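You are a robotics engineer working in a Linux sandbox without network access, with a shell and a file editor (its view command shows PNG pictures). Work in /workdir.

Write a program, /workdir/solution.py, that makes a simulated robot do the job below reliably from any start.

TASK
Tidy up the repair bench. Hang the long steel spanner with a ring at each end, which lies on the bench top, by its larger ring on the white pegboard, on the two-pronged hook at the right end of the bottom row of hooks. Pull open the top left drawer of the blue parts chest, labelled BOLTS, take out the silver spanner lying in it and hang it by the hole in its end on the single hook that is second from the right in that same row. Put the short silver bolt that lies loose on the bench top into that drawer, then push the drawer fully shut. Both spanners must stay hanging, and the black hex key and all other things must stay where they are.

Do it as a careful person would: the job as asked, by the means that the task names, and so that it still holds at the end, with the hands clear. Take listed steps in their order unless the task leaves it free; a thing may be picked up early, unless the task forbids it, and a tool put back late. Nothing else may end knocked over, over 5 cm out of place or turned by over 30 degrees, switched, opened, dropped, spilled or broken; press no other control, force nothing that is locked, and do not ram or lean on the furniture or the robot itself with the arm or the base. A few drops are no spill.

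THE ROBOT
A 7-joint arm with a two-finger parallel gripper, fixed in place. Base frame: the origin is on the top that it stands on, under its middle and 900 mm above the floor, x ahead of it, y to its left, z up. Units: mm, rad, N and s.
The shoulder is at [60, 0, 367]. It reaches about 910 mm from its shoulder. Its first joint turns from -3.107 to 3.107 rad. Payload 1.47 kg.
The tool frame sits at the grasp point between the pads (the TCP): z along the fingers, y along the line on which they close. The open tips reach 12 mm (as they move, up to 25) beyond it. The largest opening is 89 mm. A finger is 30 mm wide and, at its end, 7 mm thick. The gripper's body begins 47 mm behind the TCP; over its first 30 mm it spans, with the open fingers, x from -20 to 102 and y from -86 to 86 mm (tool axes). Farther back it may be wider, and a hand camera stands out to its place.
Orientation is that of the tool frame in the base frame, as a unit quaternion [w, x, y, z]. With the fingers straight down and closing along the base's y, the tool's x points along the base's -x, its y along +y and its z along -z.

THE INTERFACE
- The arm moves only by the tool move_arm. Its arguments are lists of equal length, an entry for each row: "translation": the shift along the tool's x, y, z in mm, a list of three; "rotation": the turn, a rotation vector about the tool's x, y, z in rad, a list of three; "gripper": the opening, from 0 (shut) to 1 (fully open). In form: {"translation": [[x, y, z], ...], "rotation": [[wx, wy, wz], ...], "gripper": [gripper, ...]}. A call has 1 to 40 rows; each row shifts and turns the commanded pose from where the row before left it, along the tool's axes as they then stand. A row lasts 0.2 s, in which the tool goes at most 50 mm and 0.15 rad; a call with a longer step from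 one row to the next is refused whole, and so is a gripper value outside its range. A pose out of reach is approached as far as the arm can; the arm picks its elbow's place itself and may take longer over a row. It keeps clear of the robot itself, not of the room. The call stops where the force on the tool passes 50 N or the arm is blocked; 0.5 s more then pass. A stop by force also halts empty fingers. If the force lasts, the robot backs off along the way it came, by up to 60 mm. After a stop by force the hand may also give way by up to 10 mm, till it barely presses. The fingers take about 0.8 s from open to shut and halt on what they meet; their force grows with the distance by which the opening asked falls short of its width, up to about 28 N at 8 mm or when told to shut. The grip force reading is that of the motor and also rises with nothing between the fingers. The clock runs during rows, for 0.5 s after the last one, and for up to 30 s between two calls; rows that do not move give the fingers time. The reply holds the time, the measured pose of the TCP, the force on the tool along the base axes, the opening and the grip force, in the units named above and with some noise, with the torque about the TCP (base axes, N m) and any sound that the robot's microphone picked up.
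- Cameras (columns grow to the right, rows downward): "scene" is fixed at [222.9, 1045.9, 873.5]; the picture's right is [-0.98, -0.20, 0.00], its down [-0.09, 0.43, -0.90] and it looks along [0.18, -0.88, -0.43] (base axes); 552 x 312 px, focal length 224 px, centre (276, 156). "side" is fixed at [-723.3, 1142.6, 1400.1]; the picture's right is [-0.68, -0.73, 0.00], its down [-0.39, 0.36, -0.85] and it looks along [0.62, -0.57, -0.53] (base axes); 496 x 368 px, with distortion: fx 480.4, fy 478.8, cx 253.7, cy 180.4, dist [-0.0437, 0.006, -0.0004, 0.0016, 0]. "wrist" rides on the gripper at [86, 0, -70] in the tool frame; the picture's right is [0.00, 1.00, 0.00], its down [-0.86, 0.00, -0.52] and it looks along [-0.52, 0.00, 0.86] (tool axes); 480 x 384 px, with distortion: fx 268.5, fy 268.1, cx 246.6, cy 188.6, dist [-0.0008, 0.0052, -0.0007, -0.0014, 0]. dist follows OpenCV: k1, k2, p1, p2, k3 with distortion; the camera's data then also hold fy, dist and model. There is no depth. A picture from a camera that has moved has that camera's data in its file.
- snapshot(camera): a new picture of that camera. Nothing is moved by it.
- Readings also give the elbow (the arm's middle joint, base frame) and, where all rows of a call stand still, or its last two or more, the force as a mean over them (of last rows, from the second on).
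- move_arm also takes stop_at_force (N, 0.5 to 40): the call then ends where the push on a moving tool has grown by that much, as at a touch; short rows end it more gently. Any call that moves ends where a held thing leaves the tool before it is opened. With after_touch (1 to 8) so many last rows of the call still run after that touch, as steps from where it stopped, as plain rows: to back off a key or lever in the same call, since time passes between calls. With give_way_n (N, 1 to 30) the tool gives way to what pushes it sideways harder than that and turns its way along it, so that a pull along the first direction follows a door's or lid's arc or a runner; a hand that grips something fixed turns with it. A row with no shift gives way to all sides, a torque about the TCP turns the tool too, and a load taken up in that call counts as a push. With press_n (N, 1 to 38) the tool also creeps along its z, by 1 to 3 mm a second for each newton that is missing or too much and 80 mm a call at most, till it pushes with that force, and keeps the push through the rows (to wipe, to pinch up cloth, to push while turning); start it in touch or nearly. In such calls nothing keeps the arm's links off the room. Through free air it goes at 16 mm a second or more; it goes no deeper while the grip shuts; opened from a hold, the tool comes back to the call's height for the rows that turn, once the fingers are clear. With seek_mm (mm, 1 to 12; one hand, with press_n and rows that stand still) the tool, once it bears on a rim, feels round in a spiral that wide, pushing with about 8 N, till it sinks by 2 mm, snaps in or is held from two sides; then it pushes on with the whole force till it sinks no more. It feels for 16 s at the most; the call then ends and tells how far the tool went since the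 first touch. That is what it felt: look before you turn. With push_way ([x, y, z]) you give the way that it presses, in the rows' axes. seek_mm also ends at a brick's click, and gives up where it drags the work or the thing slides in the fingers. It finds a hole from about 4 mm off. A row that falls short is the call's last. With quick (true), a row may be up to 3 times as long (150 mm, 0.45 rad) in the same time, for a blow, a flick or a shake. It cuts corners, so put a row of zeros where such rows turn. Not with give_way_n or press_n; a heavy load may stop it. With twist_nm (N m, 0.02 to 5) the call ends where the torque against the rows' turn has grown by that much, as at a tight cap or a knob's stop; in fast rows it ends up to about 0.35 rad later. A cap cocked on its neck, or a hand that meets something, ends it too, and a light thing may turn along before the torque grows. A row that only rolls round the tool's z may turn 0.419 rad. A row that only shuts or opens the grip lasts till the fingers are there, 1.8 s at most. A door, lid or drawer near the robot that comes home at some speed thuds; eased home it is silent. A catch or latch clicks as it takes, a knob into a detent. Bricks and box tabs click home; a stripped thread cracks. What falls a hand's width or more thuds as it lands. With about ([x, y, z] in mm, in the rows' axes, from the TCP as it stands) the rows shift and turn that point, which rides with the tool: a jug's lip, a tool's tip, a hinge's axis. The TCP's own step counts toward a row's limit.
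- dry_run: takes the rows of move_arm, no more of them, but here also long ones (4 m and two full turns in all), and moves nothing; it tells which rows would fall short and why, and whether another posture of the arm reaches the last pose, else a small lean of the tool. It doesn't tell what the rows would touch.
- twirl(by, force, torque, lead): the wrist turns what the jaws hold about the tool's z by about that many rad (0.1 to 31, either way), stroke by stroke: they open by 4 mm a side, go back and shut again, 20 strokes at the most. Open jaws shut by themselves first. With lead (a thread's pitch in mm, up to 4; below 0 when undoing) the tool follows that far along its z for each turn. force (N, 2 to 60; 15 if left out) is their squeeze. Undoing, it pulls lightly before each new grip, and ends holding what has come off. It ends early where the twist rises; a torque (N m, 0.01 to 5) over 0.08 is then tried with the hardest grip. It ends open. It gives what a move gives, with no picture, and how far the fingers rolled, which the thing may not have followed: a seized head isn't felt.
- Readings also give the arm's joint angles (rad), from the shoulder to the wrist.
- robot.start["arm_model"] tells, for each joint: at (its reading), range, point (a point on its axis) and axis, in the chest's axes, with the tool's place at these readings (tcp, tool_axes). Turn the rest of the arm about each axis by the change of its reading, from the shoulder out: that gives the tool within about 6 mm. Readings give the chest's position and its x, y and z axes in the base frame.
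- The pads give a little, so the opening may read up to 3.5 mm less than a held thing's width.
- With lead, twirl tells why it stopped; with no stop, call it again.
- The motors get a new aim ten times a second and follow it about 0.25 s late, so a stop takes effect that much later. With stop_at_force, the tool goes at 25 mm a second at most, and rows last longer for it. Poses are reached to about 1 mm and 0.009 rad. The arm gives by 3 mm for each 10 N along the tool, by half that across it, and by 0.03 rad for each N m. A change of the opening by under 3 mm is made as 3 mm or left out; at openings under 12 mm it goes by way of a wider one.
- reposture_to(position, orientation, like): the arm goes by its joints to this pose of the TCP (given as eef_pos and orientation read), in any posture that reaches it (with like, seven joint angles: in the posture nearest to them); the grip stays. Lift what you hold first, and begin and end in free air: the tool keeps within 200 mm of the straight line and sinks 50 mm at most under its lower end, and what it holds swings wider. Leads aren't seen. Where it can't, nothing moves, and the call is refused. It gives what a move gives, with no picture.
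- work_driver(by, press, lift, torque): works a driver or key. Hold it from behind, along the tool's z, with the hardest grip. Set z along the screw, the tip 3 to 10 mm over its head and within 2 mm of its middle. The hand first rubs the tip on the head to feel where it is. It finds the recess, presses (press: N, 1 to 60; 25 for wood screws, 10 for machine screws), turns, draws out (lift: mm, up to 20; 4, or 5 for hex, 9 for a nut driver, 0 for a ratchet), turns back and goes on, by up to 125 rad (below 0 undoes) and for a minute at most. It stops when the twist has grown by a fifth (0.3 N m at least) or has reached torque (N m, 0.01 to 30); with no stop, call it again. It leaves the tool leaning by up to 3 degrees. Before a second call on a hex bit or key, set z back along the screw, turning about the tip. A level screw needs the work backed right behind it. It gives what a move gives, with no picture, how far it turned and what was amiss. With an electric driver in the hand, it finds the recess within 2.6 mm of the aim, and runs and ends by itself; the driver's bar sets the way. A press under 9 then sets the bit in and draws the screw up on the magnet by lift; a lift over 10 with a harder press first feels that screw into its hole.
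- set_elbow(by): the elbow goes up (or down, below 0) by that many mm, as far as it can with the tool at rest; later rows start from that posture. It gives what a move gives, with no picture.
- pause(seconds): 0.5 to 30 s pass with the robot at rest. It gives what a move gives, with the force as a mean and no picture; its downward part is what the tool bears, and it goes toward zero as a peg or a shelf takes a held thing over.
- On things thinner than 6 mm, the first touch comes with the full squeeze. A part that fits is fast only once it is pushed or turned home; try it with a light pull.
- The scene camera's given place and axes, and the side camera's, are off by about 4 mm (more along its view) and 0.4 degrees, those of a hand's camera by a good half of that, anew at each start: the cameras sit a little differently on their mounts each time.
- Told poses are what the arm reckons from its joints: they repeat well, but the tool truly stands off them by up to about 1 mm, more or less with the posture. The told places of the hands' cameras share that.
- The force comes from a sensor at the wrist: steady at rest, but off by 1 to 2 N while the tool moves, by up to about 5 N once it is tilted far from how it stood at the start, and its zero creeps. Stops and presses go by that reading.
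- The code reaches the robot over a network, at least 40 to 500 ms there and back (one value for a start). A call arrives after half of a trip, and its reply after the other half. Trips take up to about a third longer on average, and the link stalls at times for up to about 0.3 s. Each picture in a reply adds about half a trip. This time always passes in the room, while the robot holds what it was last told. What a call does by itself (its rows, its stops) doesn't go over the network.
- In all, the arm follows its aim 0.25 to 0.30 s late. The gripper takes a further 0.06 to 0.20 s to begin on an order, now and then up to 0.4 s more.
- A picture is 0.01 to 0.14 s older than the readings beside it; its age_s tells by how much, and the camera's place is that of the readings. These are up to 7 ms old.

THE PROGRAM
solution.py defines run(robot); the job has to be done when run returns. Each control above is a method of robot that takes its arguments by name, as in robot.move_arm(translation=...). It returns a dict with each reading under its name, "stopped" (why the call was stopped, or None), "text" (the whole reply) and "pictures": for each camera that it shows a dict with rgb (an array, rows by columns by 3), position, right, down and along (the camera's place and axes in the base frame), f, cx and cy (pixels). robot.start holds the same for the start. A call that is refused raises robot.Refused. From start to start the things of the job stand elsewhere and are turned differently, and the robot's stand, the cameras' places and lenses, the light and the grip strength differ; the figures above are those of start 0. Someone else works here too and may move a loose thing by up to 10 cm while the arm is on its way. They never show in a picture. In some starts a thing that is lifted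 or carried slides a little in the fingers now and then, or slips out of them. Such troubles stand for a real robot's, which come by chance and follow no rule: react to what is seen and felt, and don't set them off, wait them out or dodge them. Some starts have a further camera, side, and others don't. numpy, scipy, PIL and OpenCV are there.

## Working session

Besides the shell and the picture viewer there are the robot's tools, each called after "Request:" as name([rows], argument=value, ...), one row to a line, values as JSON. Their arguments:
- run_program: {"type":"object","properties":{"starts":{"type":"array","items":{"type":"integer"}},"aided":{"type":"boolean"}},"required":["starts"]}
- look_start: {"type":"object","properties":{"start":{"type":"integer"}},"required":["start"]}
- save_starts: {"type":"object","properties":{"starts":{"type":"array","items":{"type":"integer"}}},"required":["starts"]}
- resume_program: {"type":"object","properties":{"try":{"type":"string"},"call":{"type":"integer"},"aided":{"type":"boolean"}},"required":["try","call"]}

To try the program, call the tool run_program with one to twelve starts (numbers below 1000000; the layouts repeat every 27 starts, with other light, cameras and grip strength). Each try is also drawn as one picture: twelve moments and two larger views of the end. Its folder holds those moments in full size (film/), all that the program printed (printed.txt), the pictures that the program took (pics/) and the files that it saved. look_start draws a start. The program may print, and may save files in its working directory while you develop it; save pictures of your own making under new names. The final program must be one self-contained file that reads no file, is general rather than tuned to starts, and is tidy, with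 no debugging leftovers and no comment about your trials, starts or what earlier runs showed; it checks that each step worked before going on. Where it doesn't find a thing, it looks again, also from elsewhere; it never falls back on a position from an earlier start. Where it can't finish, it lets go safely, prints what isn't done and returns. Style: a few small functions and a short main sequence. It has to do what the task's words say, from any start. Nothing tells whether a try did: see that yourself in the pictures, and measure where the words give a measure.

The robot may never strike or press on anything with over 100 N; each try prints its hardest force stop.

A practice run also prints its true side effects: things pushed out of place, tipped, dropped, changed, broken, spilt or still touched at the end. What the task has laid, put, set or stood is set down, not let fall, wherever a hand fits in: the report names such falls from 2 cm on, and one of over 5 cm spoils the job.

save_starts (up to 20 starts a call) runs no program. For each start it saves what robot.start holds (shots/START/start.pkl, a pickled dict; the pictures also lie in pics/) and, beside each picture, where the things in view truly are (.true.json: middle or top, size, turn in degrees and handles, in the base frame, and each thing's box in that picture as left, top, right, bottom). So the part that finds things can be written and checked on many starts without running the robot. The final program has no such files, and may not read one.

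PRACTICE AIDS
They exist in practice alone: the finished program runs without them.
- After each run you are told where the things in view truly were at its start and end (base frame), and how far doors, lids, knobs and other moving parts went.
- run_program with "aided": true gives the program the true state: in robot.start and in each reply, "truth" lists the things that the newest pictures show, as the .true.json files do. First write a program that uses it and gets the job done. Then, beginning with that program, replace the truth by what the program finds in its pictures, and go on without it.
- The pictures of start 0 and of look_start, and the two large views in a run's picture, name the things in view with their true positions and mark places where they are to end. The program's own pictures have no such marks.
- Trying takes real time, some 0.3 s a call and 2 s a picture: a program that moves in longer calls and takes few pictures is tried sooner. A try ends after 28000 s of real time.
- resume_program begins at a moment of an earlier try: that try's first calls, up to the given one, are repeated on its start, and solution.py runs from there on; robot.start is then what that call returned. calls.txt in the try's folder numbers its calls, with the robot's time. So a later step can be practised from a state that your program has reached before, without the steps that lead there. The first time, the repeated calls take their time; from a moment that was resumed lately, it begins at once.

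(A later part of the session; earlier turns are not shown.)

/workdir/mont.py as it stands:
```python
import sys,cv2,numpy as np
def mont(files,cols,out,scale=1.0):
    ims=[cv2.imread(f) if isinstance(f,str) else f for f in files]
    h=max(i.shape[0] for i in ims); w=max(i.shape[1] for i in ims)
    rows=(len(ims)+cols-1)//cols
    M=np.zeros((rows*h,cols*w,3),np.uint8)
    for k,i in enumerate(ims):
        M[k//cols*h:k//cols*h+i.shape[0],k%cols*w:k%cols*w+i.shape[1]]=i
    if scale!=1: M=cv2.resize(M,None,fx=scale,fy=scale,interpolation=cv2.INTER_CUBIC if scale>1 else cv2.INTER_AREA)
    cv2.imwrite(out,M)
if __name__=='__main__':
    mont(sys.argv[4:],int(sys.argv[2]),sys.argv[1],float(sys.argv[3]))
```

```bash
cd /workdir && cat dev/p_task.py; cat dev/z_log.py; cat dev/util.py
```

```text
# ---------------------------------------------------------------- finding, taking and setting down

# Places to look from: the point looked at, the camera's distance, and the surface that is searched.
OVER_BENCH = [((-113, -150, 0), 480, BENCH_TOP), ((-60, -260, 0), 380, BENCH_TOP), ((-60, -70, 0), 380, BENCH_TOP),
              ((-400, -130, 0), 480, BENCH_TOP), ((220, -170, 0), 420, BENCH_TOP)]
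OVER_CHEST = [((150, 50, 358), 300, CHEST_TOP)]
OVER_DRAWER = [((104, -75, 278), 260, DRAWER_FLOOR), ((104, -45, 278), 290, DRAWER_FLOOR)]


def look_at(bot, point, distance):
    """Bring the hand's camera over a point, with the fingers out of its way."""
    tools = [frame(point, 0.36 * way - UP, way) for way in map(heading, np.radians(range(0, 360, 45)))]
    bot.travel([[moved(tool, -tool[:3, :3] @ ((86, 0, -70) + distance * unit((-0.38, 0, 0.92))))] for tool in tools])
    if bot.opening < 80:
        bot.grip(89)


def find_bench(bot):
    """Set the robot's frame to that of the parts chest."""
    pictures = list(bot.robot.start["pictures"].values())

    def fit(origin, spread, trials):
        bot.origin, score = refine([View(picture, np.eye(4)) for picture in pictures], chest_outline, origin, spread, trials)
        return score > 0.22

    for _ in range(3):
        if fit(locate_bench(pictures), (150, 45, 0, 0, 0, 0.13), 8000):
            bot.go(moved(bot.pose, IN * min(0, -60 - bot.pose[1, 3])))
            look_at(bot, *OVER_BENCH[0][:2])
            pictures.append(bot.picture())
            if fit(bot.origin, (25, 25, 0, 0, 0, 0.07), 3000):
                return
        else:
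            bot.move(moved(bot.pose, 30 * bot.pose[:3, 0]), force=5)
            pictures.append(bot.picture())
    raise Failed("the bench and the parts chest were not found")


def search(bot, thing, lookouts, misses=()):
    """Where the thing lies, and a view of it; `misses` are poses at which a closer look did not show it."""
    for point, distance, surface in lookouts:
        with contextlib.suppress(Failed):
            look_at(bot, point, distance)
        view = bot.view()
        for rough, likeness in candidates(view, thing, surface, 4):
            if surface is BENCH_TOP and (likeness < 0.8 or box_distance(place(rough, thing.middle), ROOM[1:3]) < -25):
                continue
            for pose, score in either_way(view, thing, rough, 7):
                if score - 0.15 * sum(apart(pose, miss) < 15 for miss in misses) > 0.45:
                    return pose, view
    raise Failed(f"the {thing.name} was not found")


def straddle(bot, thing, pose, grips):
    """Bring the open fingers down beside the thing, looking on the way. Return the grip used, or None if it has moved."""
    grip = grips[bot.travel([[backed(g.tool, 130), g.tool] + ([] if g.last is None else [g.last]) for g in grips],
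                            [3 * g.merit for g in grips])]
    offset = np.linalg.inv(pose) @ grip.tool
    seen, score = either_way(bot.view(), thing, pose, 6)[0]
    if score < 0.5 or seen[:3, 0] @ pose[:3, 0] < 0:
        return None
    bot.way_out = [backed(seen @ offset, 130)]
    bot.grip(grip.opening)
    bot.go(backed(seen @ offset, 110), backed(seen @ offset, 35), step=15, force=8)
    if grip.last is None:
        seen, score = fit_thing(bot.view(), thing, seen, 4)
    if score < 0.35:
        return None
    tool = seen @ offset
    if bot.touch(tool, tool[:3, 2], 4) < -4:
        raise Failed(f"a finger landed on something beside the {thing.name}")
    bot.move(moved(bot.pose, 0.9 * UP))
    return grip


def pick_up(bot, thing, lookouts, lean=0):
    """Find the thing, take it by its sides and lift it clear. A bolt that is in the drawer is left there."""
    misses = []
    for _ in range(8):
        pose, view = search(bot, thing, lookouts, misses)
        if in_drawer(pose) and thing is BOLT:
            return
        boxes = bot.boxes[1:] if pose[2, 3] < CHEST[2] else ROOM[2:]
        grips = drawer_grips(thing, pose, lean) if in_drawer(pose) else open_grips(thing, pose, lean, view, bot.origin, boxes)
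        grip = grips and straddle(bot, thing, pose, grips)
        if not grip:
            misses.append(pose)
        elif grip.last is not None:
            bot.move(*sweep(bot.pose, grip), force=10, opening=grip.narrow)
            bot.way_out = [backed(bot.pose, 130)]
            bot.grip(bot.opening + 5)
        else:
            bot.grip(0)
            if abs(bot.opening - thing.width) > 4.5:
                bot.grip(grip.opening)
                raise Failed(f"the fingers missed the {thing.name}")
            bot.thing, bot.held = thing, np.linalg.inv(grip.tool) @ pose
            if in_drawer(pose):
                bot.way_out = way_out_of_drawer(thing, bot.held, bot.pose)
            elif thing is RING_SPANNER and pose[2, 3] < DRAWER_MOUTH[2]:
                bot.free_spot = thing.under(pose, -thing.middle[0]), yaw_of(pose)
            return bot.back_out()
        bot.back_out()
    raise Failed(f"the {thing.name} could not be taken")


def set_down(bot, spots, boxes):
    """Lower what the hand holds till it rests at one of the spots (a point and a yaw), and let it go."""
    thing, hold = bot.thing, np.linalg.inv(bot.held)
    grips = roomy([Grip(0, thing.lying(*spot) @ hold, thing.width + 12) for spot in spots], boxes, 3, 12)
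    grip = grips[bot.travel([[backed(g.tool, 130), g.tool] for g in grips], [3 * g.merit for g in grips])]
    bot.way_out = [backed(grip.tool, 130)]
    if bot.touch(grip.tool, grip.tool[:3, 2], 4) < -18:
        raise Failed(f"the {thing.name} met something on its way down")
    bot.release(grip.opening)
    bot.back_out()


# ---------------------------------------------------------------- hanging

def upright(position, pitch=0, swing=0, tilt=0):
    """A spanner with its ring at the top. The ring's axis is raised by `pitch`; the shank is swung to the right round
    that axis and then lowered by `tilt`."""
    pose = frame(position, UP * np.sin(pitch) - IN * np.cos(pitch), UP)
    pose[:3, :3] = pose[:3, :3] @ Rotation.from_euler("ZY", (swing, -tilt)).as_matrix()
    return pose


def threading(hook, bend, side, swing, tilt):
    """The poses that take a ring down over the tip of the prong on that side, round its bend and along it."""
    bend, steep, swing = bend + 1.25 * side * hook.spread * RIGHT, np.arctan2(TIP[2], -TIP[1]), side * swing
    return [upright(bend + 1.7 * TIP, steep, swing, tilt), upright(bend + 0.35 * TIP, steep, swing, tilt),
            upright(bend + (0, 0.7, 1.2), 0.6, swing), upright(bend + 5 * PRONG, 0.3, swing),
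            upright(bend + 6 * PRONG, 0.25), upright(bend + hook.depth * PRONG, 0.06)]


def stations(hook, side, swing):
    """The poses from which the hook is looked at, on both sides of the ring."""
    middle = upright(hook.bend + TIP - 55 * IN, 0, side * swing)
    return [middle @ moved(np.eye(4), (15, way * (50 + hook.spread), 0)) for way in (side, -side)]


def carrying(bot, poses, step):
    """The tool poses that take the held spanner through the poses, in steps of `step` mm at its ring."""
    poses = [bot.pose @ bot.held, *poses]
    return [pose @ np.linalg.inv(bot.held) for a, b in zip(poses, poses[1:]) for pose in between(a, b, step, step / 70)]


def see_hold(bot):
    """See how the spanner sits in the fingers, through which it may have slid down to its ring; return that view."""
    picture, fits = bot.picture(), []
    for along in np.arange(bot.held[0, 3], 20, -16):
        pivot = moved(np.eye(4), -along * RIGHT)
        pieces = bot.thing.pieces - pivot[:3, 3]
        pose, score = refine([View(picture, bot.tool)], lambda *_: pieces[pieces[:, 0, 0] > 16],
                             bot.held @ moved(np.eye(4), -bot.held[0, 3] * RIGHT), (10, 1.5, 2.5, 0.04, 0.2, 0.04))
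        fits.append((score, pose @ np.linalg.inv(pivot)))
    score, held = max(fits, key=lambda fit: fit[0])
    if score < 0.4:
        raise Failed(f"the {bot.thing.name} does not show in the fingers as it should")
    bot.held = held
    return View(picture, bot.origin)


def see_hook(views, hook, bend, near):
    spread = (near, near, min(near, 6), 0, 0, 0.02)
    pose, score = refine(views, functools.partial(hook_outline, hook=hook), moved(np.eye(4), bend), spread, 3000)
    if score < 0.33:
        raise Failed("the hook does not show")
    return pose[:3, 3]


def aim_at_hook(bot, hook):
    """Look at the hook and the held ring from both sides, then from over the tip; return the ring's way onto the hook."""
    side = np.sign(np.linalg.inv(bot.origin)[0, 3] - hook.bend[0])
    ways = list(itertools.product((0, 0.5, 0.95), hook.tilts))
    options = [stations(hook, side, way[0]) + threading(hook, hook.bend, side, *way) for way in ways]
    way = ways[bot.travel([poses @ np.linalg.inv(bot.held) for poses in options], [-10 * swing - 100 * tilt for swing, tilt in ways])]
    views = [see_hold(bot)]
    bot.go(stations(hook, side, way[0])[1] @ np.linalg.inv(bot.held), step=20)
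    views.append(see_hold(bot))
    bend = see_hook(views, hook, hook.bend, 14)
    over = threading(hook, bend, side, *way)[0]
    bot.way_out = carrying(bot, [moved(over, -40 * IN)], 8)[::-1]
    bot.go(*carrying(bot, [moved(over, -40 * IN), over], 8))
    views.append(see_hold(bot))
    return threading(hook, see_hook(views, hook, bend, 3), side, *way)


def lower_onto_hook(bot, thing, path):
    """Thread the ring on, lower it till the hook bears it, and let it go."""
    bot.way_out = path[::-1] + bot.way_out
    if not bot.move(*path, force=4) or apart(bot.pose, path[-1]) > 4:
        raise Failed(f"the {thing.name} caught on the hook")
    if bot.move(moved(bot.pose, -UP * (thing.hole + 4)), step=1, force=3):
        raise Failed(f"the hook does not bear the {thing.name}")
    bot.release(36)


def hangs(bot, thing, ring, tool):
    """Whether the spanner shows, from one of a few places in front of that tool pose, on the prong that has `ring`."""
    for side in (0, 40, -40):
        bot.go(moved(tool, (side, -110, 0)), opening=89)
        expected = upright(ring - UP * (thing.hole - 2))
        if refine([bot.view()], lambda *_: thing.pieces, expected, (6, 6, 30, 0.25, 0.1, 0.1), 3000)[1] > 0.35:
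            return True
    return False


def hang(bot, thing, hook, lookouts):
    """Hang a spanner by its ring. For a far hook it is taken with the hand leaning back, which gains reach."""
    if not bot.thing:
        far = np.linalg.norm(place(bot.origin, hook.bend) - bot.arm.points[0]) > 680
        pick_up(bot, thing, lookouts, -0.42 if far else 0)
    poses = aim_at_hook(bot, hook)
    path = carrying(bot, poses, 2)
    try:
        lower_onto_hook(bot, thing, path)
    except Failed as trouble:
        if bot.thing:
            raise
        print(f"Trouble: {trouble}")
    bot.way_out = [moved(bot.pose, -60 * IN)]
    bot.back_out()
    if not hangs(bot, thing, poses[-1][:3, 3], path[-1]):
        raise Failed(f"the {thing.name} does not show on its hook")


# ---------------------------------------------------------------- the drawer

def knob_grip(out):
    """The tool pose that holds the knob, slantwise from above, when the drawer is so far out."""
    return frame(KNOB + (0, -8.5 - out, 6), IN * np.sin(0.7) - UP * np.cos(0.7), -IN)


def see_drawer(bot):
    """See how far the drawer is out. While it is shut, the chest's corner shows and gives the chest's place closely."""
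    start = bot.pose
    for side, near in ((0, 20), (-40, 20), (40, 20), (0, TRAVEL)):
        bot.go(moved(start, side * RIGHT), opening=89)
        picture = bot.picture()
        if bot.drawer < 10:
            origin, score = refine([View(picture, np.eye(4))], corner_outline, bot.origin, (12, 12, 3, 0, 0, 0.03), 3000)
            if score < 0.45:
                continue
            bot.origin = origin
        pose, score = refine([View(picture, bot.origin)], drawer_outline, moved(np.eye(4), -bot.drawer * IN), (3, near, 0, 0, 0, 0))
        if score > 0.3 and -4 < -pose[1, 3] < TRAVEL + 8:
            bot.drawer = -pose[1, 3]
            return
    raise Failed("the drawer's front does not show")


def slide_drawer(bot, goal):
    """Take the knob, and pull or push the drawer to the end of its travel."""
    bot.travel([[backed(knob_grip(bot.drawer), 100), knob_grip(bot.drawer), knob_grip(goal), backed(knob_grip(goal), 100)]],
               boxes=ROOM)
    see_drawer(bot)
    grip, way = knob_grip(bot.drawer), -IN if goal else IN
    bot.go(backed(grip, 35), opening=45)
    bot.way_out = [backed(grip, 100)]
    bot.move(grip, step=10, force=8)
    bot.grip(0)
    end, home = moved(bot.pose, (bot.drawer - goal) * IN), False
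    for beyond, step, force in ((-8, 15, 38), (14, 2, 12), (14, 2, 25), (14, 2, 38)):
        if abs(bot.opening - KNOB_WIDTH) < 4 and not home:
            stopped = not bot.move(moved(end, beyond * way), step=step, force=force)
            bot.drawer = goal + (end - bot.pose)[1, 3]
            home = stopped and (bot.pose - end)[:3, 3] @ way > -3
    bot.way_out = [backed(bot.pose, 100)]
    bot.grip(45)
    bot.back_out()
    see_drawer(bot)
    if not home or abs(bot.drawer - goal) > 5:
        raise Failed(f"the drawer is {bot.drawer:.0f} mm out")


def stow_bolt(bot):
    if not bot.thing:
        pick_up(bot, BOLT, OVER_BENCH + OVER_DRAWER + OVER_CHEST)
    if bot.thing:
        points = DRAWER_MOUTH + np.outer((0, -12, 12), IN)
        set_down(bot, itertools.product(points, np.radians(range(0, 360, 30))), DRAWER_WALLS)
    search(bot, BOLT, OVER_DRAWER)


# ---------------------------------------------------------------- the job

def put_aside(bot):
    """Lay what the hand holds where the ring spanner lay."""
    if bot.thing and bot.free_spot:
        point, yaw = bot.free_spot
        set_down(bot, [(point, yaw), (point, yaw + np.pi)], bot.boxes[1:])


def recover(bot, afresh):
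    """Get back to free air, without the thing if that holds the hand back; to begin `afresh`, also empty the hand."""
    with contextlib.suppress(Failed, bot.robot.Refused):
        try:
            bot.back_out()
        except Failed:
            bot.release(bot.opening + 12)
            bot.way_out = [backed(bot.pose, 100)]
            bot.back_out()
        if afresh:
            put_aside(bot)


def persist(bot, step):
    """Try a step several times, now and then with a new grip; tell whether it worked."""
    for attempt in range(1, 10):
        try:
            step()
            return True
        except (Failed, bot.robot.Refused) as trouble:
            print(f"Trouble: {trouble}")
        recover(bot, afresh=attempt % 3 == 0)
    return False


def run(robot):
    bot = Bot(robot)
    steps = {"find the bench": lambda: find_bench(bot),
             "hang the ring spanner": lambda: hang(bot, RING_SPANNER, DOUBLE_HOOK, OVER_BENCH + OVER_CHEST),
             "open the drawer": lambda: slide_drawer(bot, TRAVEL),
             "hang the silver spanner": lambda: hang(bot, SILVER_SPANNER, SINGLE_HOOK, OVER_DRAWER + OVER_CHEST + OVER_BENCH),
             "put the bolt into the drawer": lambda: stow_bolt(bot),
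             "shut the drawer": lambda: slide_drawer(bot, 0)}
    for number, step in enumerate(steps.values()):
        if not persist(bot, step):
            print("Not done: " + "; ".join(list(steps)[number:]))
            return
    print("The bench is tidy.")


# ======== development only
import pickle, sys, time
np.set_printoptions(precision=1, suppress=True, linewidth=200)
_S = {"views": [], "fits": [], "calls": [], "holds": []}
def LOG(*a):
    with open("dbg.txt", "a") as f: print(*a, file=f)
def _who(d=2):
    f = sys._getframe(d); names = []
    while f and len(names) < 3:
        if f.f_code.co_name not in ("w", "<lambda>", "persist", "run", "_run", "<listcomp>", "picture", "view", "fit_thing", "either_way", "_see_hold"): names.append(f.f_code.co_name)
        f = f.f_back
    return "<".join(names[:2])
def _pp(T): return f"{T[:3,3]} yaw {np.degrees(yaw_of(T)):.1f}"
_refine = refine
def refine(views, outline, pose, spread, trials=1500):
    P, s = _refine(views, outline, pose, spread, trials)
    D = np.linalg.inv(pose) @ P
    LOG(f"   FIT#{len(_S['fits'])}", _who(), f"score {s:.2f}", "at", _pp(P), "d", D[:3, 3], np.degrees(Rotation.from_matrix(D[:3, :3]).as_rotvec()))
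    _S["fits"].append((_who(), s, [(np.uint8(v.rgb), v.project(place(P, outline(v, pose)))) for v in views[-3:]]))
    return P, s
_cand = candidates
def candidates(view, thing, surface, count):
    c = _cand(view, thing, surface, count)
    LOG("   CAND", thing.name, *[f"| {_pp(p)} {s:.2f}" for p, s in c[:3]])
    return c
class _R:
    def __init__(s, r): s.r, s.start, s.Refused, s.n, s.bot = r, r.start, r.Refused, 0, None
    def __getattr__(s, name):
        def w(**k):
            try: r = getattr(s.r, name)(**k)
            except s.Refused as e:
                LOG("REFUSED", name, str(e)[:150], np.round(k.get("like", 0), 2).tolist()); raise
            s.n += 1; b = s.bot
            if name == "snapshot":
                _S["views"].append((s.n, _who(), b.origin, b.tool, b.lens, r))
                for t in r.get("truth", []):
                    if t["name"] in ("19 mm ring spanner", "spanner", "axle bolt"):
                        LOG("     truth", t["name"], place(np.linalg.inv(b.origin), t["centre"]), round(t["yaw"] - np.degrees(yaw_of(b.origin))), t.get("tilt"))
                return r
            _S['calls'].append((s.n, name, _who(), k, {a: v for a, v in r.items() if a not in ('pictures', 'truth')}, b.origin, b.drawer, b.thing and b.thing.name, b.held))
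            extra = [f"{a}: {str(v)[:90]}" for a, v in r.items() if "reach" in a or "sound" in a or "heard" in a]
            q = np.round(r["joint angles"], 1).tolist()
            LOG(s.n, f"{r['time_s']:.0f}s", _who(), len(k["translation"]) if name == "move_arm" else "R", place(np.linalg.inv(b.origin), r["eef_pos"]),
                "F", b.origin[:3, :3].T @ r["contact_force"], "op", r["opening"], r["finger_force"], q if name != "move_arm" else "", (r["stopped"] or "")[:75], *extra)
            return r
        return w
_see_hold = see_hold
def see_hold(bot):
    v = _see_hold(bot); r = _S["views"][-1][5]
    t = [t for t in r.get("truth", []) if t["name"] == {"ring spanner": "19 mm ring spanner", "silver spanner": "spanner"}[bot.thing.name]]
    mid = place(bot.tool @ bot.held, bot.thing.middle)
    LOG("   HOLD ring in tool", bot.held[:3, 3], "pitch %.1f" % np.degrees(np.arcsin(bot.held[2, 0])), *[f"true-believed (tool) {bot.tool[:3, :3].T @ (x['centre'] - mid)}" for x in t])
    return v
_init = Bot.__init__
def _i(self, robot):
    robot.bot = self; _init(self, robot)
Bot.__init__ = _i
_print = print
def print(*a, **k):
    _print(*a, **k)
    if "file" not in k: LOG("PRINT", *a)
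_run = run
def run(robot):
    r = _R(robot)
    try: _run(r)
    finally:
        pickle.dump(_S, open("log.pkl", "wb")); LOG("cpu", time.process_time())
import numpy as np, cv2, pickle, sys
sys.path.insert(0,'/workdir')
from mont import mont
np.set_printoptions(precision=2,suppress=True,linewidth=160)
def load(run):
    B,log=pickle.load(open(f'/workdir/runs/{run}/log.pkl','rb'))
    return B,[(t,r['pictures'][c]) for t,c,r in log]
def KD(p): return np.array([[p['f'],0,p['cx']],[0,p.get('fy',p['f']),p['cy']],[0,0,1.]]),np.array(p.get('dist',np.zeros(5)),float)
def camR(p):
    U,_,V=np.linalg.svd(np.array([p['right'],p['down'],p['along']])); return U@V
def proj(p,B,X):
    X=np.atleast_2d(X)@B[:3,:3].T+B[:3,3]; C=(X-p['position'])@camR(p).T
    K,D=KD(p); return cv2.projectPoints(C,np.zeros(3),np.zeros(3),K,D)[0][:,0]
def ray(p,B,uv):
    K,D=KD(p); n=cv2.undistortPoints(np.array([[uv]],float),K,D)[0,0]
    d=camR(p).T@np.r_[n,1]; return B[:3,:3].T@(p['position']-B[:3,3]),B[:3,:3].T@d/np.linalg.norm(d)
def tri(B,obs):
    A=np.zeros((3,3));b=np.zeros(3)
    for p,uv in obs:
        o,d=ray(p,B,uv); M=np.eye(3)-np.outer(d,d); A+=M;b+=M@o
    X=np.linalg.solve(A,b); return X,[np.round(proj(p,B,X)[0]-uv,1).tolist() for p,uv in obs]
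def onplane(p,B,uv,ax,val):
    o,d=ray(p,B,uv); return o+d*(val-o[ax])/d[ax]
def crop(p,c,r=40,s=6,grid=10):
    im=p['rgb'][:,:,::-1]; x0,y0=int(c[0]-r),int(c[1]-r)
    M=np.array([[s,0,-s*x0],[0,s,-s*y0]],float)
    o=cv2.warpAffine(np.ascontiguousarray(im),M,(2*r*s,2*r*s),flags=cv2.INTER_CUBIC)
    for x in range((x0//grid+1)*grid,x0+2*r,grid):
        cv2.line(o,((x-x0)*s,0),((x-x0)*s,8),(0,0,255)); cv2.putText(o,str(x),((x-x0)*s-12,20),0,.35,(0,0,255))
    for y in range((y0//grid+1)*grid,y0+2*r,grid):
        cv2.line(o,(0,(y-y0)*s),(8,(y-y0)*s),(0,0,255)); cv2.putText(o,str(y),(9,(y-y0)*s+3),0,.35,(0,0,255))
    for x in range((x0//grid+1)*grid,x0+2*r,grid):
        for y in range((y0//grid+1)*grid,y0+2*r,grid): cv2.circle(o,((x-x0)*s,(y-y0)*s),1,(255,0,0),-1)
    return o
def ortho(p,B,o,ex,ey,w,h,s=1.0):
    gx,gy=np.meshgrid(np.arange(int(w*s))/s,np.arange(int(h*s))/s)
    X=np.array(o)+gx.reshape(-1,1)*np.array(ex)+gy.reshape(-1,1)*np.array(ey)
    uv=proj(p,B,X).astype(np.float32).reshape(gx.shape+(2,))
    return cv2.remap(np.ascontiguousarray(p['rgb'][:,:,::-1]),uv[...,0],uv[...,1],cv2.INTER_CUBIC)
import json
def start(i):
    s=pickle.load(open(f'/workdir/shots/{i}/start.pkl','rb'))
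    th={}
    for c in s['pictures']:
        for t in json.load(open(f'/workdir/shots/{i}/pics/000_{c}.true.json'))['things']: th[t['name']]=t
    h=th['bottom right pegboard hook']; a=np.radians(h['yaw'])
    B=np.eye(4); B[:2,:2]=[[np.cos(a),-np.sin(a)],[np.sin(a),np.cos(a)]]; B[:2,3]=h['top'][:2]
    return s,B,th
def drawbox(im,p,B,lo,hi,s,col=(0,255,0)):
    import itertools
    C=np.array(list(itertools.product(*zip(lo,hi))),float)
    for i in range(8):
        for j in range(i):
            if (C[i]!=C[j]).sum()==1:
                X=np.linspace(C[i],C[j],12); W=X@B[:3,:3].T+B[:3,3]
                d=(W-p['position'])@p['along']; ok=d>0.5*np.linalg.norm(W-p['position'],axis=1)
                if ok.sum()>1: cv2.polylines(im,[np.int32((proj(p,B,X[ok])+.5)*s*8-4)],False,col,1,cv2.LINE_AA,3)
def big(p,s): return cv2.resize(np.ascontiguousarray(p['rgb'][:,:,::-1]),None,fx=s,fy=s,interpolation=cv2.INTER_CUBIC)
def grid(im,o,ex,ey,s,step=10):
    h,w=im.shape[:2]
    for k in range(int(w/s/step)+1):
        cv2.putText(im,str(int(o[0]+ex*k*step)),(int(k*step*s)-10,10),0,.35,(0,0,255))
        for j in range(int(h/s/step)+1): cv2.circle(im,(int(k*step*s),int(j*step*s)),1,(255,0,0),-1)
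    for j in range(int(h/s/step)+1): cv2.putText(im,str(int(o[1]+ey*j*step)),(0,int(j*step*s)+3),0,.35,(0,0,255))
    return im
def draw(view,pieces,pose,s=2,im=None,col=(0,255,0)):
    if im is None: im=cv2.resize(np.uint8(view.rgb[:,:,::-1]),None,fx=s,fy=s,interpolation=cv2.INTER_CUBIC)
    uv=view.project(pieces@pose[:3,:3].T+pose[:3,3])
    for a,b in uv: cv2.line(im,tuple(np.int32(((a+.5)*s-.5)*8)),tuple(np.int32(((b+.5)*s-.5)*8)),col,1,cv2.LINE_AA,3)
    return im
```

```bash
cd /workdir && sh build.sh && cat build.sh dev/rep.py dev/ed.py dev/offl.py
```

```text
1112 final.py
cd /workdir/dev
cat p_head.py p_arm.py p_vis.py p_find.py p_things.py p_grasp.py p_bot.py p_task.py > ../final.py
if [ "$1" = final ]; then cp ../final.py ../solution.py; else cat ../final.py z_log.py > ../solution.py; fi
cd ..; python -c "import solution" && wc -l final.py
"""short report of a run: rep.py 010_start0 [all]"""
import sys,re,glob
for run in sorted(glob.glob('/workdir/runs/'+sys.argv[1])):
    print('==',run.split('/')[-1]); L=open(run+'/dbg.txt').read().splitlines(); n='0'; out=[]
    for l in L:
        m=re.match(r'(\d+) \d+s',l)
        if m: n=m.group(1)
        m=re.match(r'\s+FIT#(\d+) (\w+)<\S* score (\S+)',l)
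        if m: out.append(f"{ {'__init__':'i','fit':'B','search':'S','straddle':'s','see_hold':'h','see_hook':'K','hangs':'H','see_drawer':'D'}.get(m.group(2),m.group(2))}{m.group(3).replace('0.','.')}")
        if l.startswith(('PRINT','REFUSED')): out.append(f'\n  [{n}] {l[:110]}\n ')
        if 'reach' in l or ('stopped' in l and 'as much as was asked' not in l and 'force on the tool changed' not in l): out.append('\n  '+l[:230]+'\n ')
    print(' ',*out,L[-1])
def sub(p,old,new):
    s=open(p).read(); assert s.count(old)>=1,(p,old); open(p,'w').write(s.replace(old,new))
def block(p,a,b,new):
    s=open(p).read(); i=s.index(a); j=s.index(b,i) if b else len(s); open(p,'w').write(s[:i]+new+s[j:])
H,A,V,F,T,G,B,K,Z=['/workdir/dev/'+n+'.py' for n in 'p_head p_arm p_vis p_find p_things p_grasp p_bot p_task z_log'.split()]
import sys,time; sys.path.insert(0,'/workdir/dev')
from util import *
from ex_lib import pose_of
CHEST=(598,180,358); BENCH=((-730,-400),(625,200)); KNOB=np.array([104,-25,298.]); ORG=np.array([-37,-140.4,0])
exec(open('/workdir/dev/p_head.py').read()+open('/workdir/dev/p_vis.py').read()+open('/workdir/dev/p_find.py').read()+open('/workdir/dev/p_things.py').read())
def calib(s):
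    F=finger_outline(s['opening']); P,sc=refine([View(s['pictures']['wrist'],pose_of(s))],lambda v,p:F,np.eye(4),[8,6,8,0,0,.01]); return -P[:3,3]
import glob
def runviews(run):
    B,log=pickle.load(open(f'/workdir/runs/{run}/log.pkl','rb')); s,_,th=start(int(run.split('start')[1])); sh=calib(s)
    C=moved(B,B[:3,:3]@ORG); out={}
    for t,c,r in log:
        p=dict(r['pictures'][c]); p['position']=p['position']+(B@r['pose'])[:3,:3]@sh; v=View(p,C); v.p=p; v.truth={x['name']:x for x in r['truth']}; out[t]=v
    return C,out,th
def true_pose(C,t):
    a=np.radians(t['yaw']); return np.linalg.inv(C)@frame(t['centre'],UP,np.array([np.cos(a),np.sin(a),0]))
def rect(v,P,x0,x1,y0,y1,z,s):
    X,Y=np.meshgrid(np.arange(x0,x1,1/s),np.arange(y1,y0,-1/s))
    im=cv2.remap(np.uint8(v.rgb[:,:,::-1]),v.project(place(P,np.dstack([X,Y,X*0+z]))),None,cv2.INTER_CUBIC)
    for x in range(-200,200,10):
        for y in range(-200,200,10):
            if x0<=x<x1 and y0<y<=y1: cv2.circle(im,(int((x-x0)*s),int((y1-y)*s)),1,(0,0,255) if x and y else (0,255,0),-1)
    return im
DATA=[r.split('/')[-1] for r in sorted(glob.glob('/workdir/runs/00[78]_*'))]
```

Request:
run_program(starts=[0,2,3,4], aided=true)

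```text
start 0: the program ran to its end; ended at 797 s after 297 calls; force stops 1, the hardest at 63 N; side effects: peg tube was pushed out of place; picture: runs/012_start0/film.png
truly, at the start (base frame, mm): 19 mm ring spanner middle [339.0, 298.0, 3.0], turned -135.0 degrees; bottom right pegboard hook top [532.0, 8.0, 723.0], turned -135.0 degrees; bolts drawer middle [442.0, 4.0, 297.0], slid to 0.0 (shut 0.0, open 120.0); bottom third pegboard hook top [717.0, 182.0, 723.0], turned -135.0 degrees; axle bolt middle [369.0, 429.0, 9.0], turned 95.0 degrees; inner tube box middle [657.0, 121.0, 588.0], turned -135.0 degrees; 13 mm ring spanner middle [537.0, 3.0, 854.0], turned -135.0 degrees; nuts drawer middle [304.0, -134.0, 297.0], slid to 0.0 (shut 0.0, open 120.0); caps drawer middle [442.0, 4.0, 207.0], slid to 0.0 (shut 0.0, open 120.0); 15 mm ring spanner middle [663.0, 129.0, 848.0], turned -135.0 degrees; brake pads box middle [742.0, 206.0, 558.0], turned -135.0 degrees; links drawer middle [304.0, -134.0, 207.0], slid to 0.0 (shut 0.0, open 120.0)
truly, at the end (base frame, mm): 19 mm ring spanner middle [523.0, 1.0, 634.0], turned -135.0 degrees; bottom right pegboard hook top [532.0, 8.0, 723.0], turned -135.0 degrees; bolts drawer middle [357.0, 88.0, 297.0], slid to 120.0 (shut 0.0, open 120.0); spanner middle [325.0, 308.0, 4.0], turned -59.0 degrees; bottom third pegboard hook top [717.0, 182.0, 723.0], turned -135.0 degrees; axle bolt middle [369.0, 429.0, 9.0], turned 95.0 degrees; bolts drawer top [343.0, 103.0, 278.0], turned -135.0 degrees; caps drawer middle [442.0, 4.0, 207.0], slid to 0.0 (shut 0.0, open 120.0); inner tube box middle [710.0, 157.0, 588.0], turned 153.0 degrees; brake pads box middle [753.0, 210.0,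 558.0], turned -123.0 degrees; spokes drawer middle [442.0, 4.0, 117.0], slid to 0.0 (shut 0.0, open 120.0); hex key middle [530.0, 346.0, 3.0], turned -115.0 degrees; stem spacer middle [456.0, 60.0, 16.0], turned -60.0 degrees; nuts drawer middle [304.0, -134.0, 297.0], slid to 0.0 (shut 0.0, open 120.0)
truly, parts that move: bolts drawer slides from 0 (shut) to 120 (open) mm: 0 at the start, 0 to 120 on the way, 120 at the end; nuts drawer slides from 0 (shut) to 120 (open) mm: 0 at the start, 0 to 0 on the way, 0 at the end; caps drawer slides from 0 (shut) to 120 (open) mm: 0 at the start, 0 to 0 on the way, 0 at the end; links drawer slides from 0 (shut) to 120 (open) mm: 0 at the start, 0 to 0 on the way, 0 at the end; spokes drawer slides from 0 (shut) to 120 (open) mm: 0 at the start, 0 to 0 on the way, 0 at the end; spacers drawer slides from 0 (shut) to 120 (open) mm: 0 at the start, 0 to 0 on the way, 0 at the end; pads drawer slides from 0 (shut) to 120 (open) mm: 0 at the start, 0 to 0 on the way, 0 at the end; bearings drawer slides from 0 (shut) to 120 (open) mm: 0 at the start, 0 to 0 on the way, 0 at the end
Trouble: the ring spanner slipped out of the fingers
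Trouble: the silver spanner slipped out of the fingers
Trouble: the hand did not get where it should
Trouble: the arm found no way
Trouble: the arm found no way
Trouble: the arm found no way
Trouble: the arm found no way
Trouble: the arm found no way
Trouble: the arm found no way
Trouble: the arm found no way
Not done: hang the silver spanner; put the bolt into the drawer; shut the drawer

start 2: the program ran to its end; ended at 323 s after 132 calls; force stops 0; side effects: none; picture: runs/012_start2/film.png
truly, at the start (base frame, mm): 19 mm ring spanner middle [339.0, -368.0, 3.0], turned -45.0 degrees; bottom right pegboard hook top [629.0, -175.0, 723.0], turned -45.0 degrees; bolts drawer middle [633.0, -265.0, 297.0], slid to 0.0 (shut 0.0, open 120.0); bottom third pegboard hook top [454.0, 10.0, 723.0], turned -45.0 degrees; axle bolt middle [260.0, -364.0, 9.0], turned -11.0 degrees; brake pads box middle [431.0, 35.0, 558.0], turned -45.0 degrees; inner tube box middle [515.0, -50.0, 588.0], turned -45.0 degrees; 10 mm ring spanner middle [292.0, 171.0, 662.0], turned -45.0 degrees; patches box middle [233.0, 233.0, 541.0], turned -45.0 degrees; 15 mm ring spanner middle [508.0, -44.0, 848.0], turned -45.0 degrees; 17 mm ring spanner middle [234.0, 220.0, 842.0], turned -45.0 degrees; 13 mm ring spanner middle [634.0, -170.0, 854.0], turned -45.0 degrees
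truly, at the end (base frame, mm): 19 mm ring spanner middle [622.0, -168.0, 634.0], turned 135.0 degrees; bottom right pegboard hook top [629.0, -175.0, 723.0], turned -45.0 degrees; bolts drawer middle [633.0, -265.0, 297.0], slid to 0.0 (shut 0.0, open 120.0); spanner middle [441.0, -5.0, 642.0], turned -113.0 degrees; bottom third pegboard hook top [454.0, 10.0, 723.0], turned -45.0 degrees; axle bolt middle [609.0, -288.0, 289.0], turned -135.0 degrees; caps drawer middle [633.0, -265.0, 207.0], slid to 0.0 (shut 0.0, open 120.0); nuts drawer middle [771.0, -403.0, 297.0], slid to 0.0 (shut 0.0, open 120.0); links drawer middle [771.0, -403.0, 207.0], slid to 0.0 (shut 0.0, open 120.0); spokes drawer middle [633.0, -265.0, 117.0], slid to 0.0 (shut 0.0, open 120.0); pads drawer middle [771.0, -403.0, 117.0], slid to 0.0 (shut 0.0, open 120.0); stem spacer middle [612.0, -286.0, 16.0], turned 63.0 degrees; spacers drawer middle [633.0, -265.0, 28.0], slid to 0.0 (shut 0.0, open 120.0); stem spacer middle [576.0, -251.0, 16.0], turned 30.0 degrees; stem spacer middle [647.0, -322.0, 16.0], turned 60.0 degrees; inner tube box middle [515.0, -50.0, 588.0], turned -45.0 degrees
truly, parts that move: bolts drawer slides from 0 (shut) to 120 (open) mm: 0 at the start, 0 to 120 on the way, 0 at the end; caps drawer slides from 0 (shut) to 120 (open) mm: 0 at the start, 0 to 0 on the way, 0 at the end; spokes drawer slides from 0 (shut) to 120 (open) mm: 0 at the start, 0 to 0 on the way, 0 at the end; spacers drawer slides from 0 (shut) to 120 (open) mm: 0 at the start, 0 to 0 on the way, 0 at the end; nuts drawer slides from 0 (shut) to 120 (open) mm: 0 at the start, 0 to 0 on the way, 0 at the end; links drawer slides from 0 (shut) to 120 (open) mm: 0 at the start, 0 to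 0 on the way, 0 at the end; pads drawer slides from 0 (shut) to 120 (open) mm: 0 at the start, 0 to 0 on the way, 0 at the end; bearings drawer slides from 0 (shut) to 120 (open) mm: 0 at the start, 0 to 0 on the way, 0 at the end
The bench is tidy.

start 3: the program ran to its end; ended at 312 s after 131 calls; force stops 0; side effects: none; picture: runs/012_start3/film.png
truly, at the start (base frame, mm): 19 mm ring spanner middle [450.0, -29.0, 3.0], turned 180.0 degrees; bottom right pegboard hook top [382.0, -371.0, 723.0], turned -180.0 degrees; bolts drawer middle [315.0, -310.0, 297.0], slid to 0.0 (shut 0.0, open 120.0); spanner middle [314.0, -285.0, 284.0], turned -180.0 degrees; bottom third pegboard hook top [636.0, -378.0, 723.0], turned -180.0 degrees; axle bolt middle [579.0, -10.0, 9.0], turned 108.0 degrees; bolts drawer top [315.0, -290.0, 278.0], turned -180.0 degrees
truly, at the end (base frame, mm): 19 mm ring spanner middle [372.0, -365.0, 634.0], turned 0.0 degrees; bottom right pegboard hook top [382.0, -371.0, 723.0], turned -180.0 degrees; bolts drawer middle [315.0, -310.0, 297.0], slid to 0.0 (shut 0.0, open 120.0); spanner middle [635.0, -358.0, 642.0], turned 100.0 degrees; bottom third pegboard hook top [636.0, -378.0, 723.0], turned -180.0 degrees; axle bolt middle [317.0, -281.0, 289.0], turned 89.0 degrees; caps drawer middle [315.0, -310.0, 207.0], slid to 0.0 (shut 0.0, open 120.0); nuts drawer middle [120.0, -310.0, 297.0], slid to 0.0 (shut 0.0, open 120.0); links drawer middle [120.0, -310.0, 207.0], slid to 0.0 (shut 0.0, open 120.0); spokes drawer middle [315.0, -310.0, 117.0], slid to 0.0 (shut 0.0, open 120.0); pads drawer middle [120.0, -310.0, 117.0], slid to 0.0 (shut 0.0, open 120.0); stem spacer middle [315.0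, -280.0, 16.0], turned -72.0 degrees; spacers drawer middle [315.0, -310.0, 28.0], slid to 0.0 (shut 0.0, open 120.0); stem spacer middle [365.0, -280.0, 16.0], turned -105.0 degrees; stem spacer middle [265.0, -280.0, 16.0], turned -75.0 degrees; inner tube box middle [550.0, -379.0, 588.0], turned -180.0 degrees
truly, parts that move: bolts drawer slides from 0 (shut) to 120 (open) mm: 0 at the start, 0 to 120 on the way, 0 at the end; caps drawer slides from 0 (shut) to 120 (open) mm: 0 at the start, 0 to 0 on the way, 0 at the end; spokes drawer slides from 0 (shut) to 120 (open) mm: 0 at the start, 0 to 0 on the way, 0 at the end; spacers drawer slides from 0 (shut) to 120 (open) mm: 0 at the start, 0 to 0 on the way, 0 at the end; pads drawer slides from 0 (shut) to 120 (open) mm: 0 at the start, 0 to 0 on the way, 0 at the end; links drawer slides from 0 (shut) to 120 (open) mm: 0 at the start, 0 to 0 on the way, 0 at the end; bearings drawer slides from 0 (shut) to 120 (open) mm: 0 at the start, 0 to 0 on the way, 0 at the end; nuts drawer slides from 0 (shut) to 120 (open) mm: 0 at the start, 0 to 0 on the way, 0 at the end
The bench is tidy.

start 4: the program ran to its end; ended at 679 s after 336 calls; force stops 0; side effects: none; picture: runs/012_start4/film.png
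truly, at the start (base frame, mm): 19 mm ring spanner middle [268.0, -156.0, 3.0], turned -45.0 degrees; bottom right pegboard hook top [558.0, 37.0, 723.0], turned -45.0 degrees; bolts drawer middle [562.0, -53.0, 297.0], slid to 0.0 (shut 0.0, open 120.0); bottom third pegboard hook top [383.0, 222.0, 723.0], turned -45.0 degrees; axle bolt middle [149.0, -173.0, 9.0], turned 177.0 degrees; inner tube box middle [445.0, 162.0, 588.0], turned -45.0 degrees; brake pads box middle [360.0, 247.0, 558.0], turned -45.0 degrees; 13 mm ring spanner middle [563.0, 42.0, 854.0], turned -45.0 degrees; 15 mm ring spanner middle [437.0, 168.0, 848.0], turned -45.0 degrees; caps drawer middle [562.0, -53.0, 207.0], slid to 0.0 (shut 0.0, open 120.0); nuts drawer middle [700.0, -191.0, 297.0], slid to 0.0 (shut 0.0, open 120.0)
truly, at the end (base frame, mm): 19 mm ring spanner middle [552.0, 45.0, 634.0], turned 135.0 degrees; bottom right pegboard hook top [558.0, 37.0, 723.0], turned -45.0 degrees; bolts drawer middle [477.0, -138.0, 297.0], slid to 120.0 (shut 0.0, open 120.0); spanner middle [369.0, 206.0, 642.0], turned -119.0 degrees; bottom third pegboard hook top [383.0, 222.0, 723.0], turned -45.0 degrees; axle bolt middle [149.0, -173.0, 9.0], turned 177.0 degrees; bolts drawer top [463.0, -152.0, 278.0], turned -45.0 degrees; brake pads box middle [360.0, 247.0, 558.0], turned -45.0 degrees; inner tube box middle [445.0, 162.0, 588.0], turned -45.0 degrees; caps drawer middle [562.0, -53.0, 207.0], slid to 0.0 (shut 0.0, open 120.0); hex key middle [219.0, 35.0, 3.0], turned -25.0 degrees; spokes drawer middle [562.0, -53.0, 117.0], slid to 0.0 (shut 0.0, open 120.0)
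truly, parts that move: bolts drawer slides from 0 (shut) to 120 (open) mm: 0 at the start, 0 to 120 on the way, 120 at the end; caps drawer slides from 0 (shut) to 120 (open) mm: 0 at the start, 0 to 0 on the way, 0 at the end; nuts drawer slides from 0 (shut) to 120 (open) mm: 0 at the start, 0 to 0 on the way, 0 at the end; spokes drawer slides from 0 (shut) to 120 (open) mm: 0 at the start, 0 to 0 on the way, 0 at the end; spacers drawer slides from 0 (shut) to 120 (open) mm: 0 at the start, 0 to 0 on the way, 0 at the end; links drawer slides from 0 (shut) to 120 (open) mm: 0 at the start, 0 to 0 on the way, 0 at the end; pads drawer slides from 0 (shut) to 120 (open) mm: 0 at the start, 0 to 0 on the way, 0 at the end; bearings drawer slides from 0 (shut) to 120 (open) mm: 0 at the start, 0 to 0 on the way, 0 at the end
Trouble: the ring spanner slipped out of the fingers
Trouble: the ring spanner slipped out of the fingers
Trouble: the silver spanner slipped out of the fingers
Trouble: the bolt could not be taken
Trouble: the bolt could not be taken
Trouble: the bolt could not be taken
Trouble: the bolt could not be taken
Trouble: the bolt could not be taken
Trouble: the bolt could not be taken
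Trouble: the bolt could not be taken
Trouble: the bolt could not be taken
Trouble: the bolt could not be taken
Not done: put the bolt into the drawer; shut the drawer
```

```bash
cd /workdir && python dev/rep.py '012_*' | tr -s '\n ' ' ' | cut -c1-6000
```

```text
== 012_start0 i1.48 B.46 B.37 S.66 S.65 s.63 s.64 s.67 [16] PRINT Trouble: the ring spanner slipped out of the fingers S.68 S.65 s.69 s.67 s.68 h1.10 h.72 h.14 h.96 h.81 h.15 K.63 h.84 h.54 h.09 K.52 H1.01 D.80 D.59 D.53 S.81 S.47 s.71 s.43 S.94 S.53 s.96 s.58 s.85 95 262s move<go 14 [104.1 -57.9 349.4] F [-0.6 -0. -0.1] op 0.0 21.0 stopped in row 6: the held thing left the tool; the commanded pose is now t [95] PRINT Trouble: the silver spanner slipped out of the fingers S.75 S.48 s.63 s.43 S.90 S.54 [118] REFUSED reposture_to it found no way there; nothing moved [-1.34, -1.55, 0.44, 2.39, 0.78, 2.04, -0.09] [120] REFUSED reposture_to it found no way there; nothing moved [-1.24, -1.68, 0.47, 2.5, 0.92, 2.01, -0.77] s.90 s.57 s.83 [130] REFUSED reposture_to it found no way there; nothing moved [-1.43, -1.68, 0.54, 1.88, 0.88, 1.28, -0.91] h.14 h.23 h.55 h.65 K.65 139 387s move<go 17 [-180.6 28. 744.2] F [-0.9 -0.4 0.5] op 13.2 28.0 out of reach, approached as far as the arm can: row 6 (row 6: the arm is stretched; short by 4.0 mm and 0.105 rad) [139] PRINT Trouble: the hand did not get where it should [140] PRINT Trouble: the arm found no way [150] REFUSED reposture_to it found no way there; nothing moved [-1.57, -1.55, 0.41, 2.41, 0.95, 2.32, -1.74] S.35 S.28 S.26 S.22 S.12 S.11 S.08 S.05 S.22 S.29 S.24 S.23 S.09 S.05 S.07 S.07 S.39 S.31 S.45 S.39 S.47 S.40 [156] REFUSED reposture_to it found no way there; nothing moved [-1.54, -1.54, 0.42, 2.41, 0.95, 2.29, -1.72] S.33 S.26 S.25 S.21 S.11 S.10 S.07 S.05 [158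] REFUSED reposture_to it found no way there; nothing moved [-1.56, -1.38, 0.45, 2.29, 0.94, 2.23, -1.71] S.24 S.29 S.23 S.22 S.09 S.05 S.08 S.07 S.38 S.31 S.44 S.39 S.46 S.39 S.39 S.31 S.66 S.54 [165] PRINT Trouble: the arm found no way [167] REFUSED reposture_to it found no way there; nothing moved [-1.53, -1.53, 0.42, 2.41, 0.94, 2.28, -1.71] S.35 S.28 S.27 S.23 S.13 S.11 S.08 S.05 S.37 S.32 S.23 S.23 S.08 S.05 S.06 S.07 S.46 S.38 [172] REFUSED reposture_to it found no way there; nothing moved [-1.53, -1.53, 0.42, 2.41, 0.94, 2.28, -1.71] S.26 S.26 S.26 S.22 S.13 S.11 S.08 S.07 [174] REFUSED reposture_to it found no way there; nothing moved [-1.56, -1.38, 0.45, 2.29, 0.94, 2.23, -1.71] S.25 S.29 S.26 S.22 S.09 S.05 S.08 S.06 S.45 S.39 S.39 S.31 S.47 S.42 [178] REFUSED reposture_to it found no way there; nothing moved [-1.51, -1.52, 0.42, 2.41, 0.94, 2.26, -1.7] S.33 S.27 S.27 S.22 S.11 S.09 S.09 S.09 [180] REFUSED reposture_to it found no way there; nothing moved [-1.55, -1.38, 0.45, 2.29, 0.94, 2.22, -1.71] S.23 S.29 S.25 S.23 S.08 S.06 S.06 S.07 S.46 S.40 S.38 S.31 S.47 S.41 S.39 S.32 S.64 S.50 [187] PRINT Trouble: the arm found no way [189] REFUSED reposture_to it found no way there; nothing moved [-1.51, -1.53, 0.42, 2.41, 0.94, 2.27, -1.7] S.33 S.27 S.27 S.22 S.11 S.09 S.08 S.07 S.37 S.32 S.24 S.21 S.08 S.05 S.06 S.07 S.47 S.39 [194] REFUSED reposture_to it found no way there; nothing moved [-1.51, -1.52, 0.42, 2.41, 0.94, 2.27, -1.7] S.34 S.28 S.26 S.22 S.07 S.05 S.12 S.10 [196] REFUSED reposture_to it found no way there; nothing moved [-1.57, -1.39, 0.45, 2.29, 0.94, 2.24, -1.72] S.23 S.29 S.25 S.22 S.07 S.05 S.04 S.03 S.46 S.39 S.38 S.31 S.50 S.43 [200] REFUSED reposture_to it found no way there; nothing moved [-1.53, -1.53, 0.42, 2.41, 0.94, 2.28, -1.71] S.35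 S.28 S.26 S.22 S.12 S.10 S.08 S.07 [202] REFUSED reposture_to it found no way there; nothing moved [-1.57, -1.38, 0.45, 2.29, 0.94, 2.23, -1.71] S.23 S.29 S.24 S.22 S.08 S.06 S.08 S.07 S.39 S.30 S.45 S.39 S.47 S.42 S.39 S.33 S.64 S.50 [209] PRINT Trouble: the arm found no way [209] REFUSED reposture_to it found no way there; nothing moved [-1.51, -1.52, 0.42, 2.41, 0.94, 2.27, -1.7] S.26 S.27 S.22 S.21 S.12 S.11 S.08 S.05 S.35 S.31 S.24 S.22 S.08 S.05 S.06 S.07 S.47 S.39 [215] REFUSED reposture_to it found no way there; nothing moved [-1.55, -1.54, 0.41, 2.41, 0.95, 2.3, -1.72] S.29 S.26 S.27 S.21 S.12 S.11 S.08 S.07 [217] REFUSED reposture_to it found no way there; nothing moved [-1.58, -1.39, 0.45, 2.29, 0.94, 2.25, -1.72] S.22 S.29 S.23 S.22 S.08 S.05 S.06 S.07 S.48 S.42 [221] REFUSED reposture_to it found no way there; nothing moved [-1.53, -1.53, 0.42, 2.41, 0.94, 2.29, -1.71] S.36 S.28 S.27 S.21 S.12 S.09 S.07 S.04 [223] REFUSED reposture_to it found no way there; nothing moved [-1.55, -1.38, 0.45, 2.29, 0.94, 2.22, -1.71] S.23 S.29 S.23 S.23 S.08 S.06 S.09 S.06 S.38 S.31 S.45 S.39 S.47 S.40 S.40 S.32 S.66 S.52 [230] PRINT Trouble: the arm found no way [232] REFUSED reposture_to it found no way there; nothing moved [-1.54, -1.54, 0.41, 2.41, 0.95, 2.29, -1.72] S.34 S.27 S.26 S.21 S.11 S.09 S.09 S.08 S.23 S.28 S.24 S.22 S.08 S.05 S.07 S.07 S.38 S.30 S.44 S.38 S.48 S.42 [237] REFUSED reposture_to it found no way there; nothing moved [-1.51, -1.52, 0.42, 2.41, 0.94, 2.27, -1.7] S.35 S.29 S.21 S.22 S.13 S.10 S.08 S.05 [239] REFUSED reposture_to it found no way there; nothing moved [-1.55, -1.38, 0.45, 2.29, 0.94, 2.22, -1.71] S.23 S.29 S.24 S.22 S.09 S.05 S.09 S.07 S.46 S.38 [243] REFUSED reposture_to it found no way there; nothing moved [-1.55, -1.54, 0.41, 2.41, 0.95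, 2.3, -1.72] S.36 S.28 S.25 S.22 S.07 S.05 S.11 S.08 [245] REFUSED reposture_to it found no way there; nothing moved [-1.55, -1.37, 0.45, 2.29, 0.94, 2.22, -1.7] S.37 S.32 S.25 S.24 S.09 S.05 S.07 S.08 S.46 S.40 S.39 S.32 S.48 S.42 S.41 S.32 S.63 S.49 [252] PRINT Trouble: the arm found no way [252] REFUSED reposture_to it found no way there; nothing moved [-1.55, -1.54, 0.41, 2.41, 0.95, 2.3, -1.72] S.30 S.26 S.26 S.22 S.12 S.10 S.07 S.04 S.21 S.28 S.24 S.23 S.08 S.05 S.08 S.07 S.39 S.30 S.47 S.42 [258] REFUSED reposture_to it found no way there; nothing moved [-1.52, -1.53, 0.42, 2.41, 0.94, 2.28, -1.71] S.32 S.27 S.26 S.22 S.10 S.09 S.08 S.05 [260] REFUSED reposture_to it found no way there; nothing moved [-1.57, -1.38, 0.45, 2.29, 0.94, 2.24, -1.72] S.37 S.31 S.24 S.22 S.08 S.05 S.06 S.07 S.45 S.39 S.38 S.31 S.47 S.42 S.39 S.33 S.65 S.49 [267] PR
```

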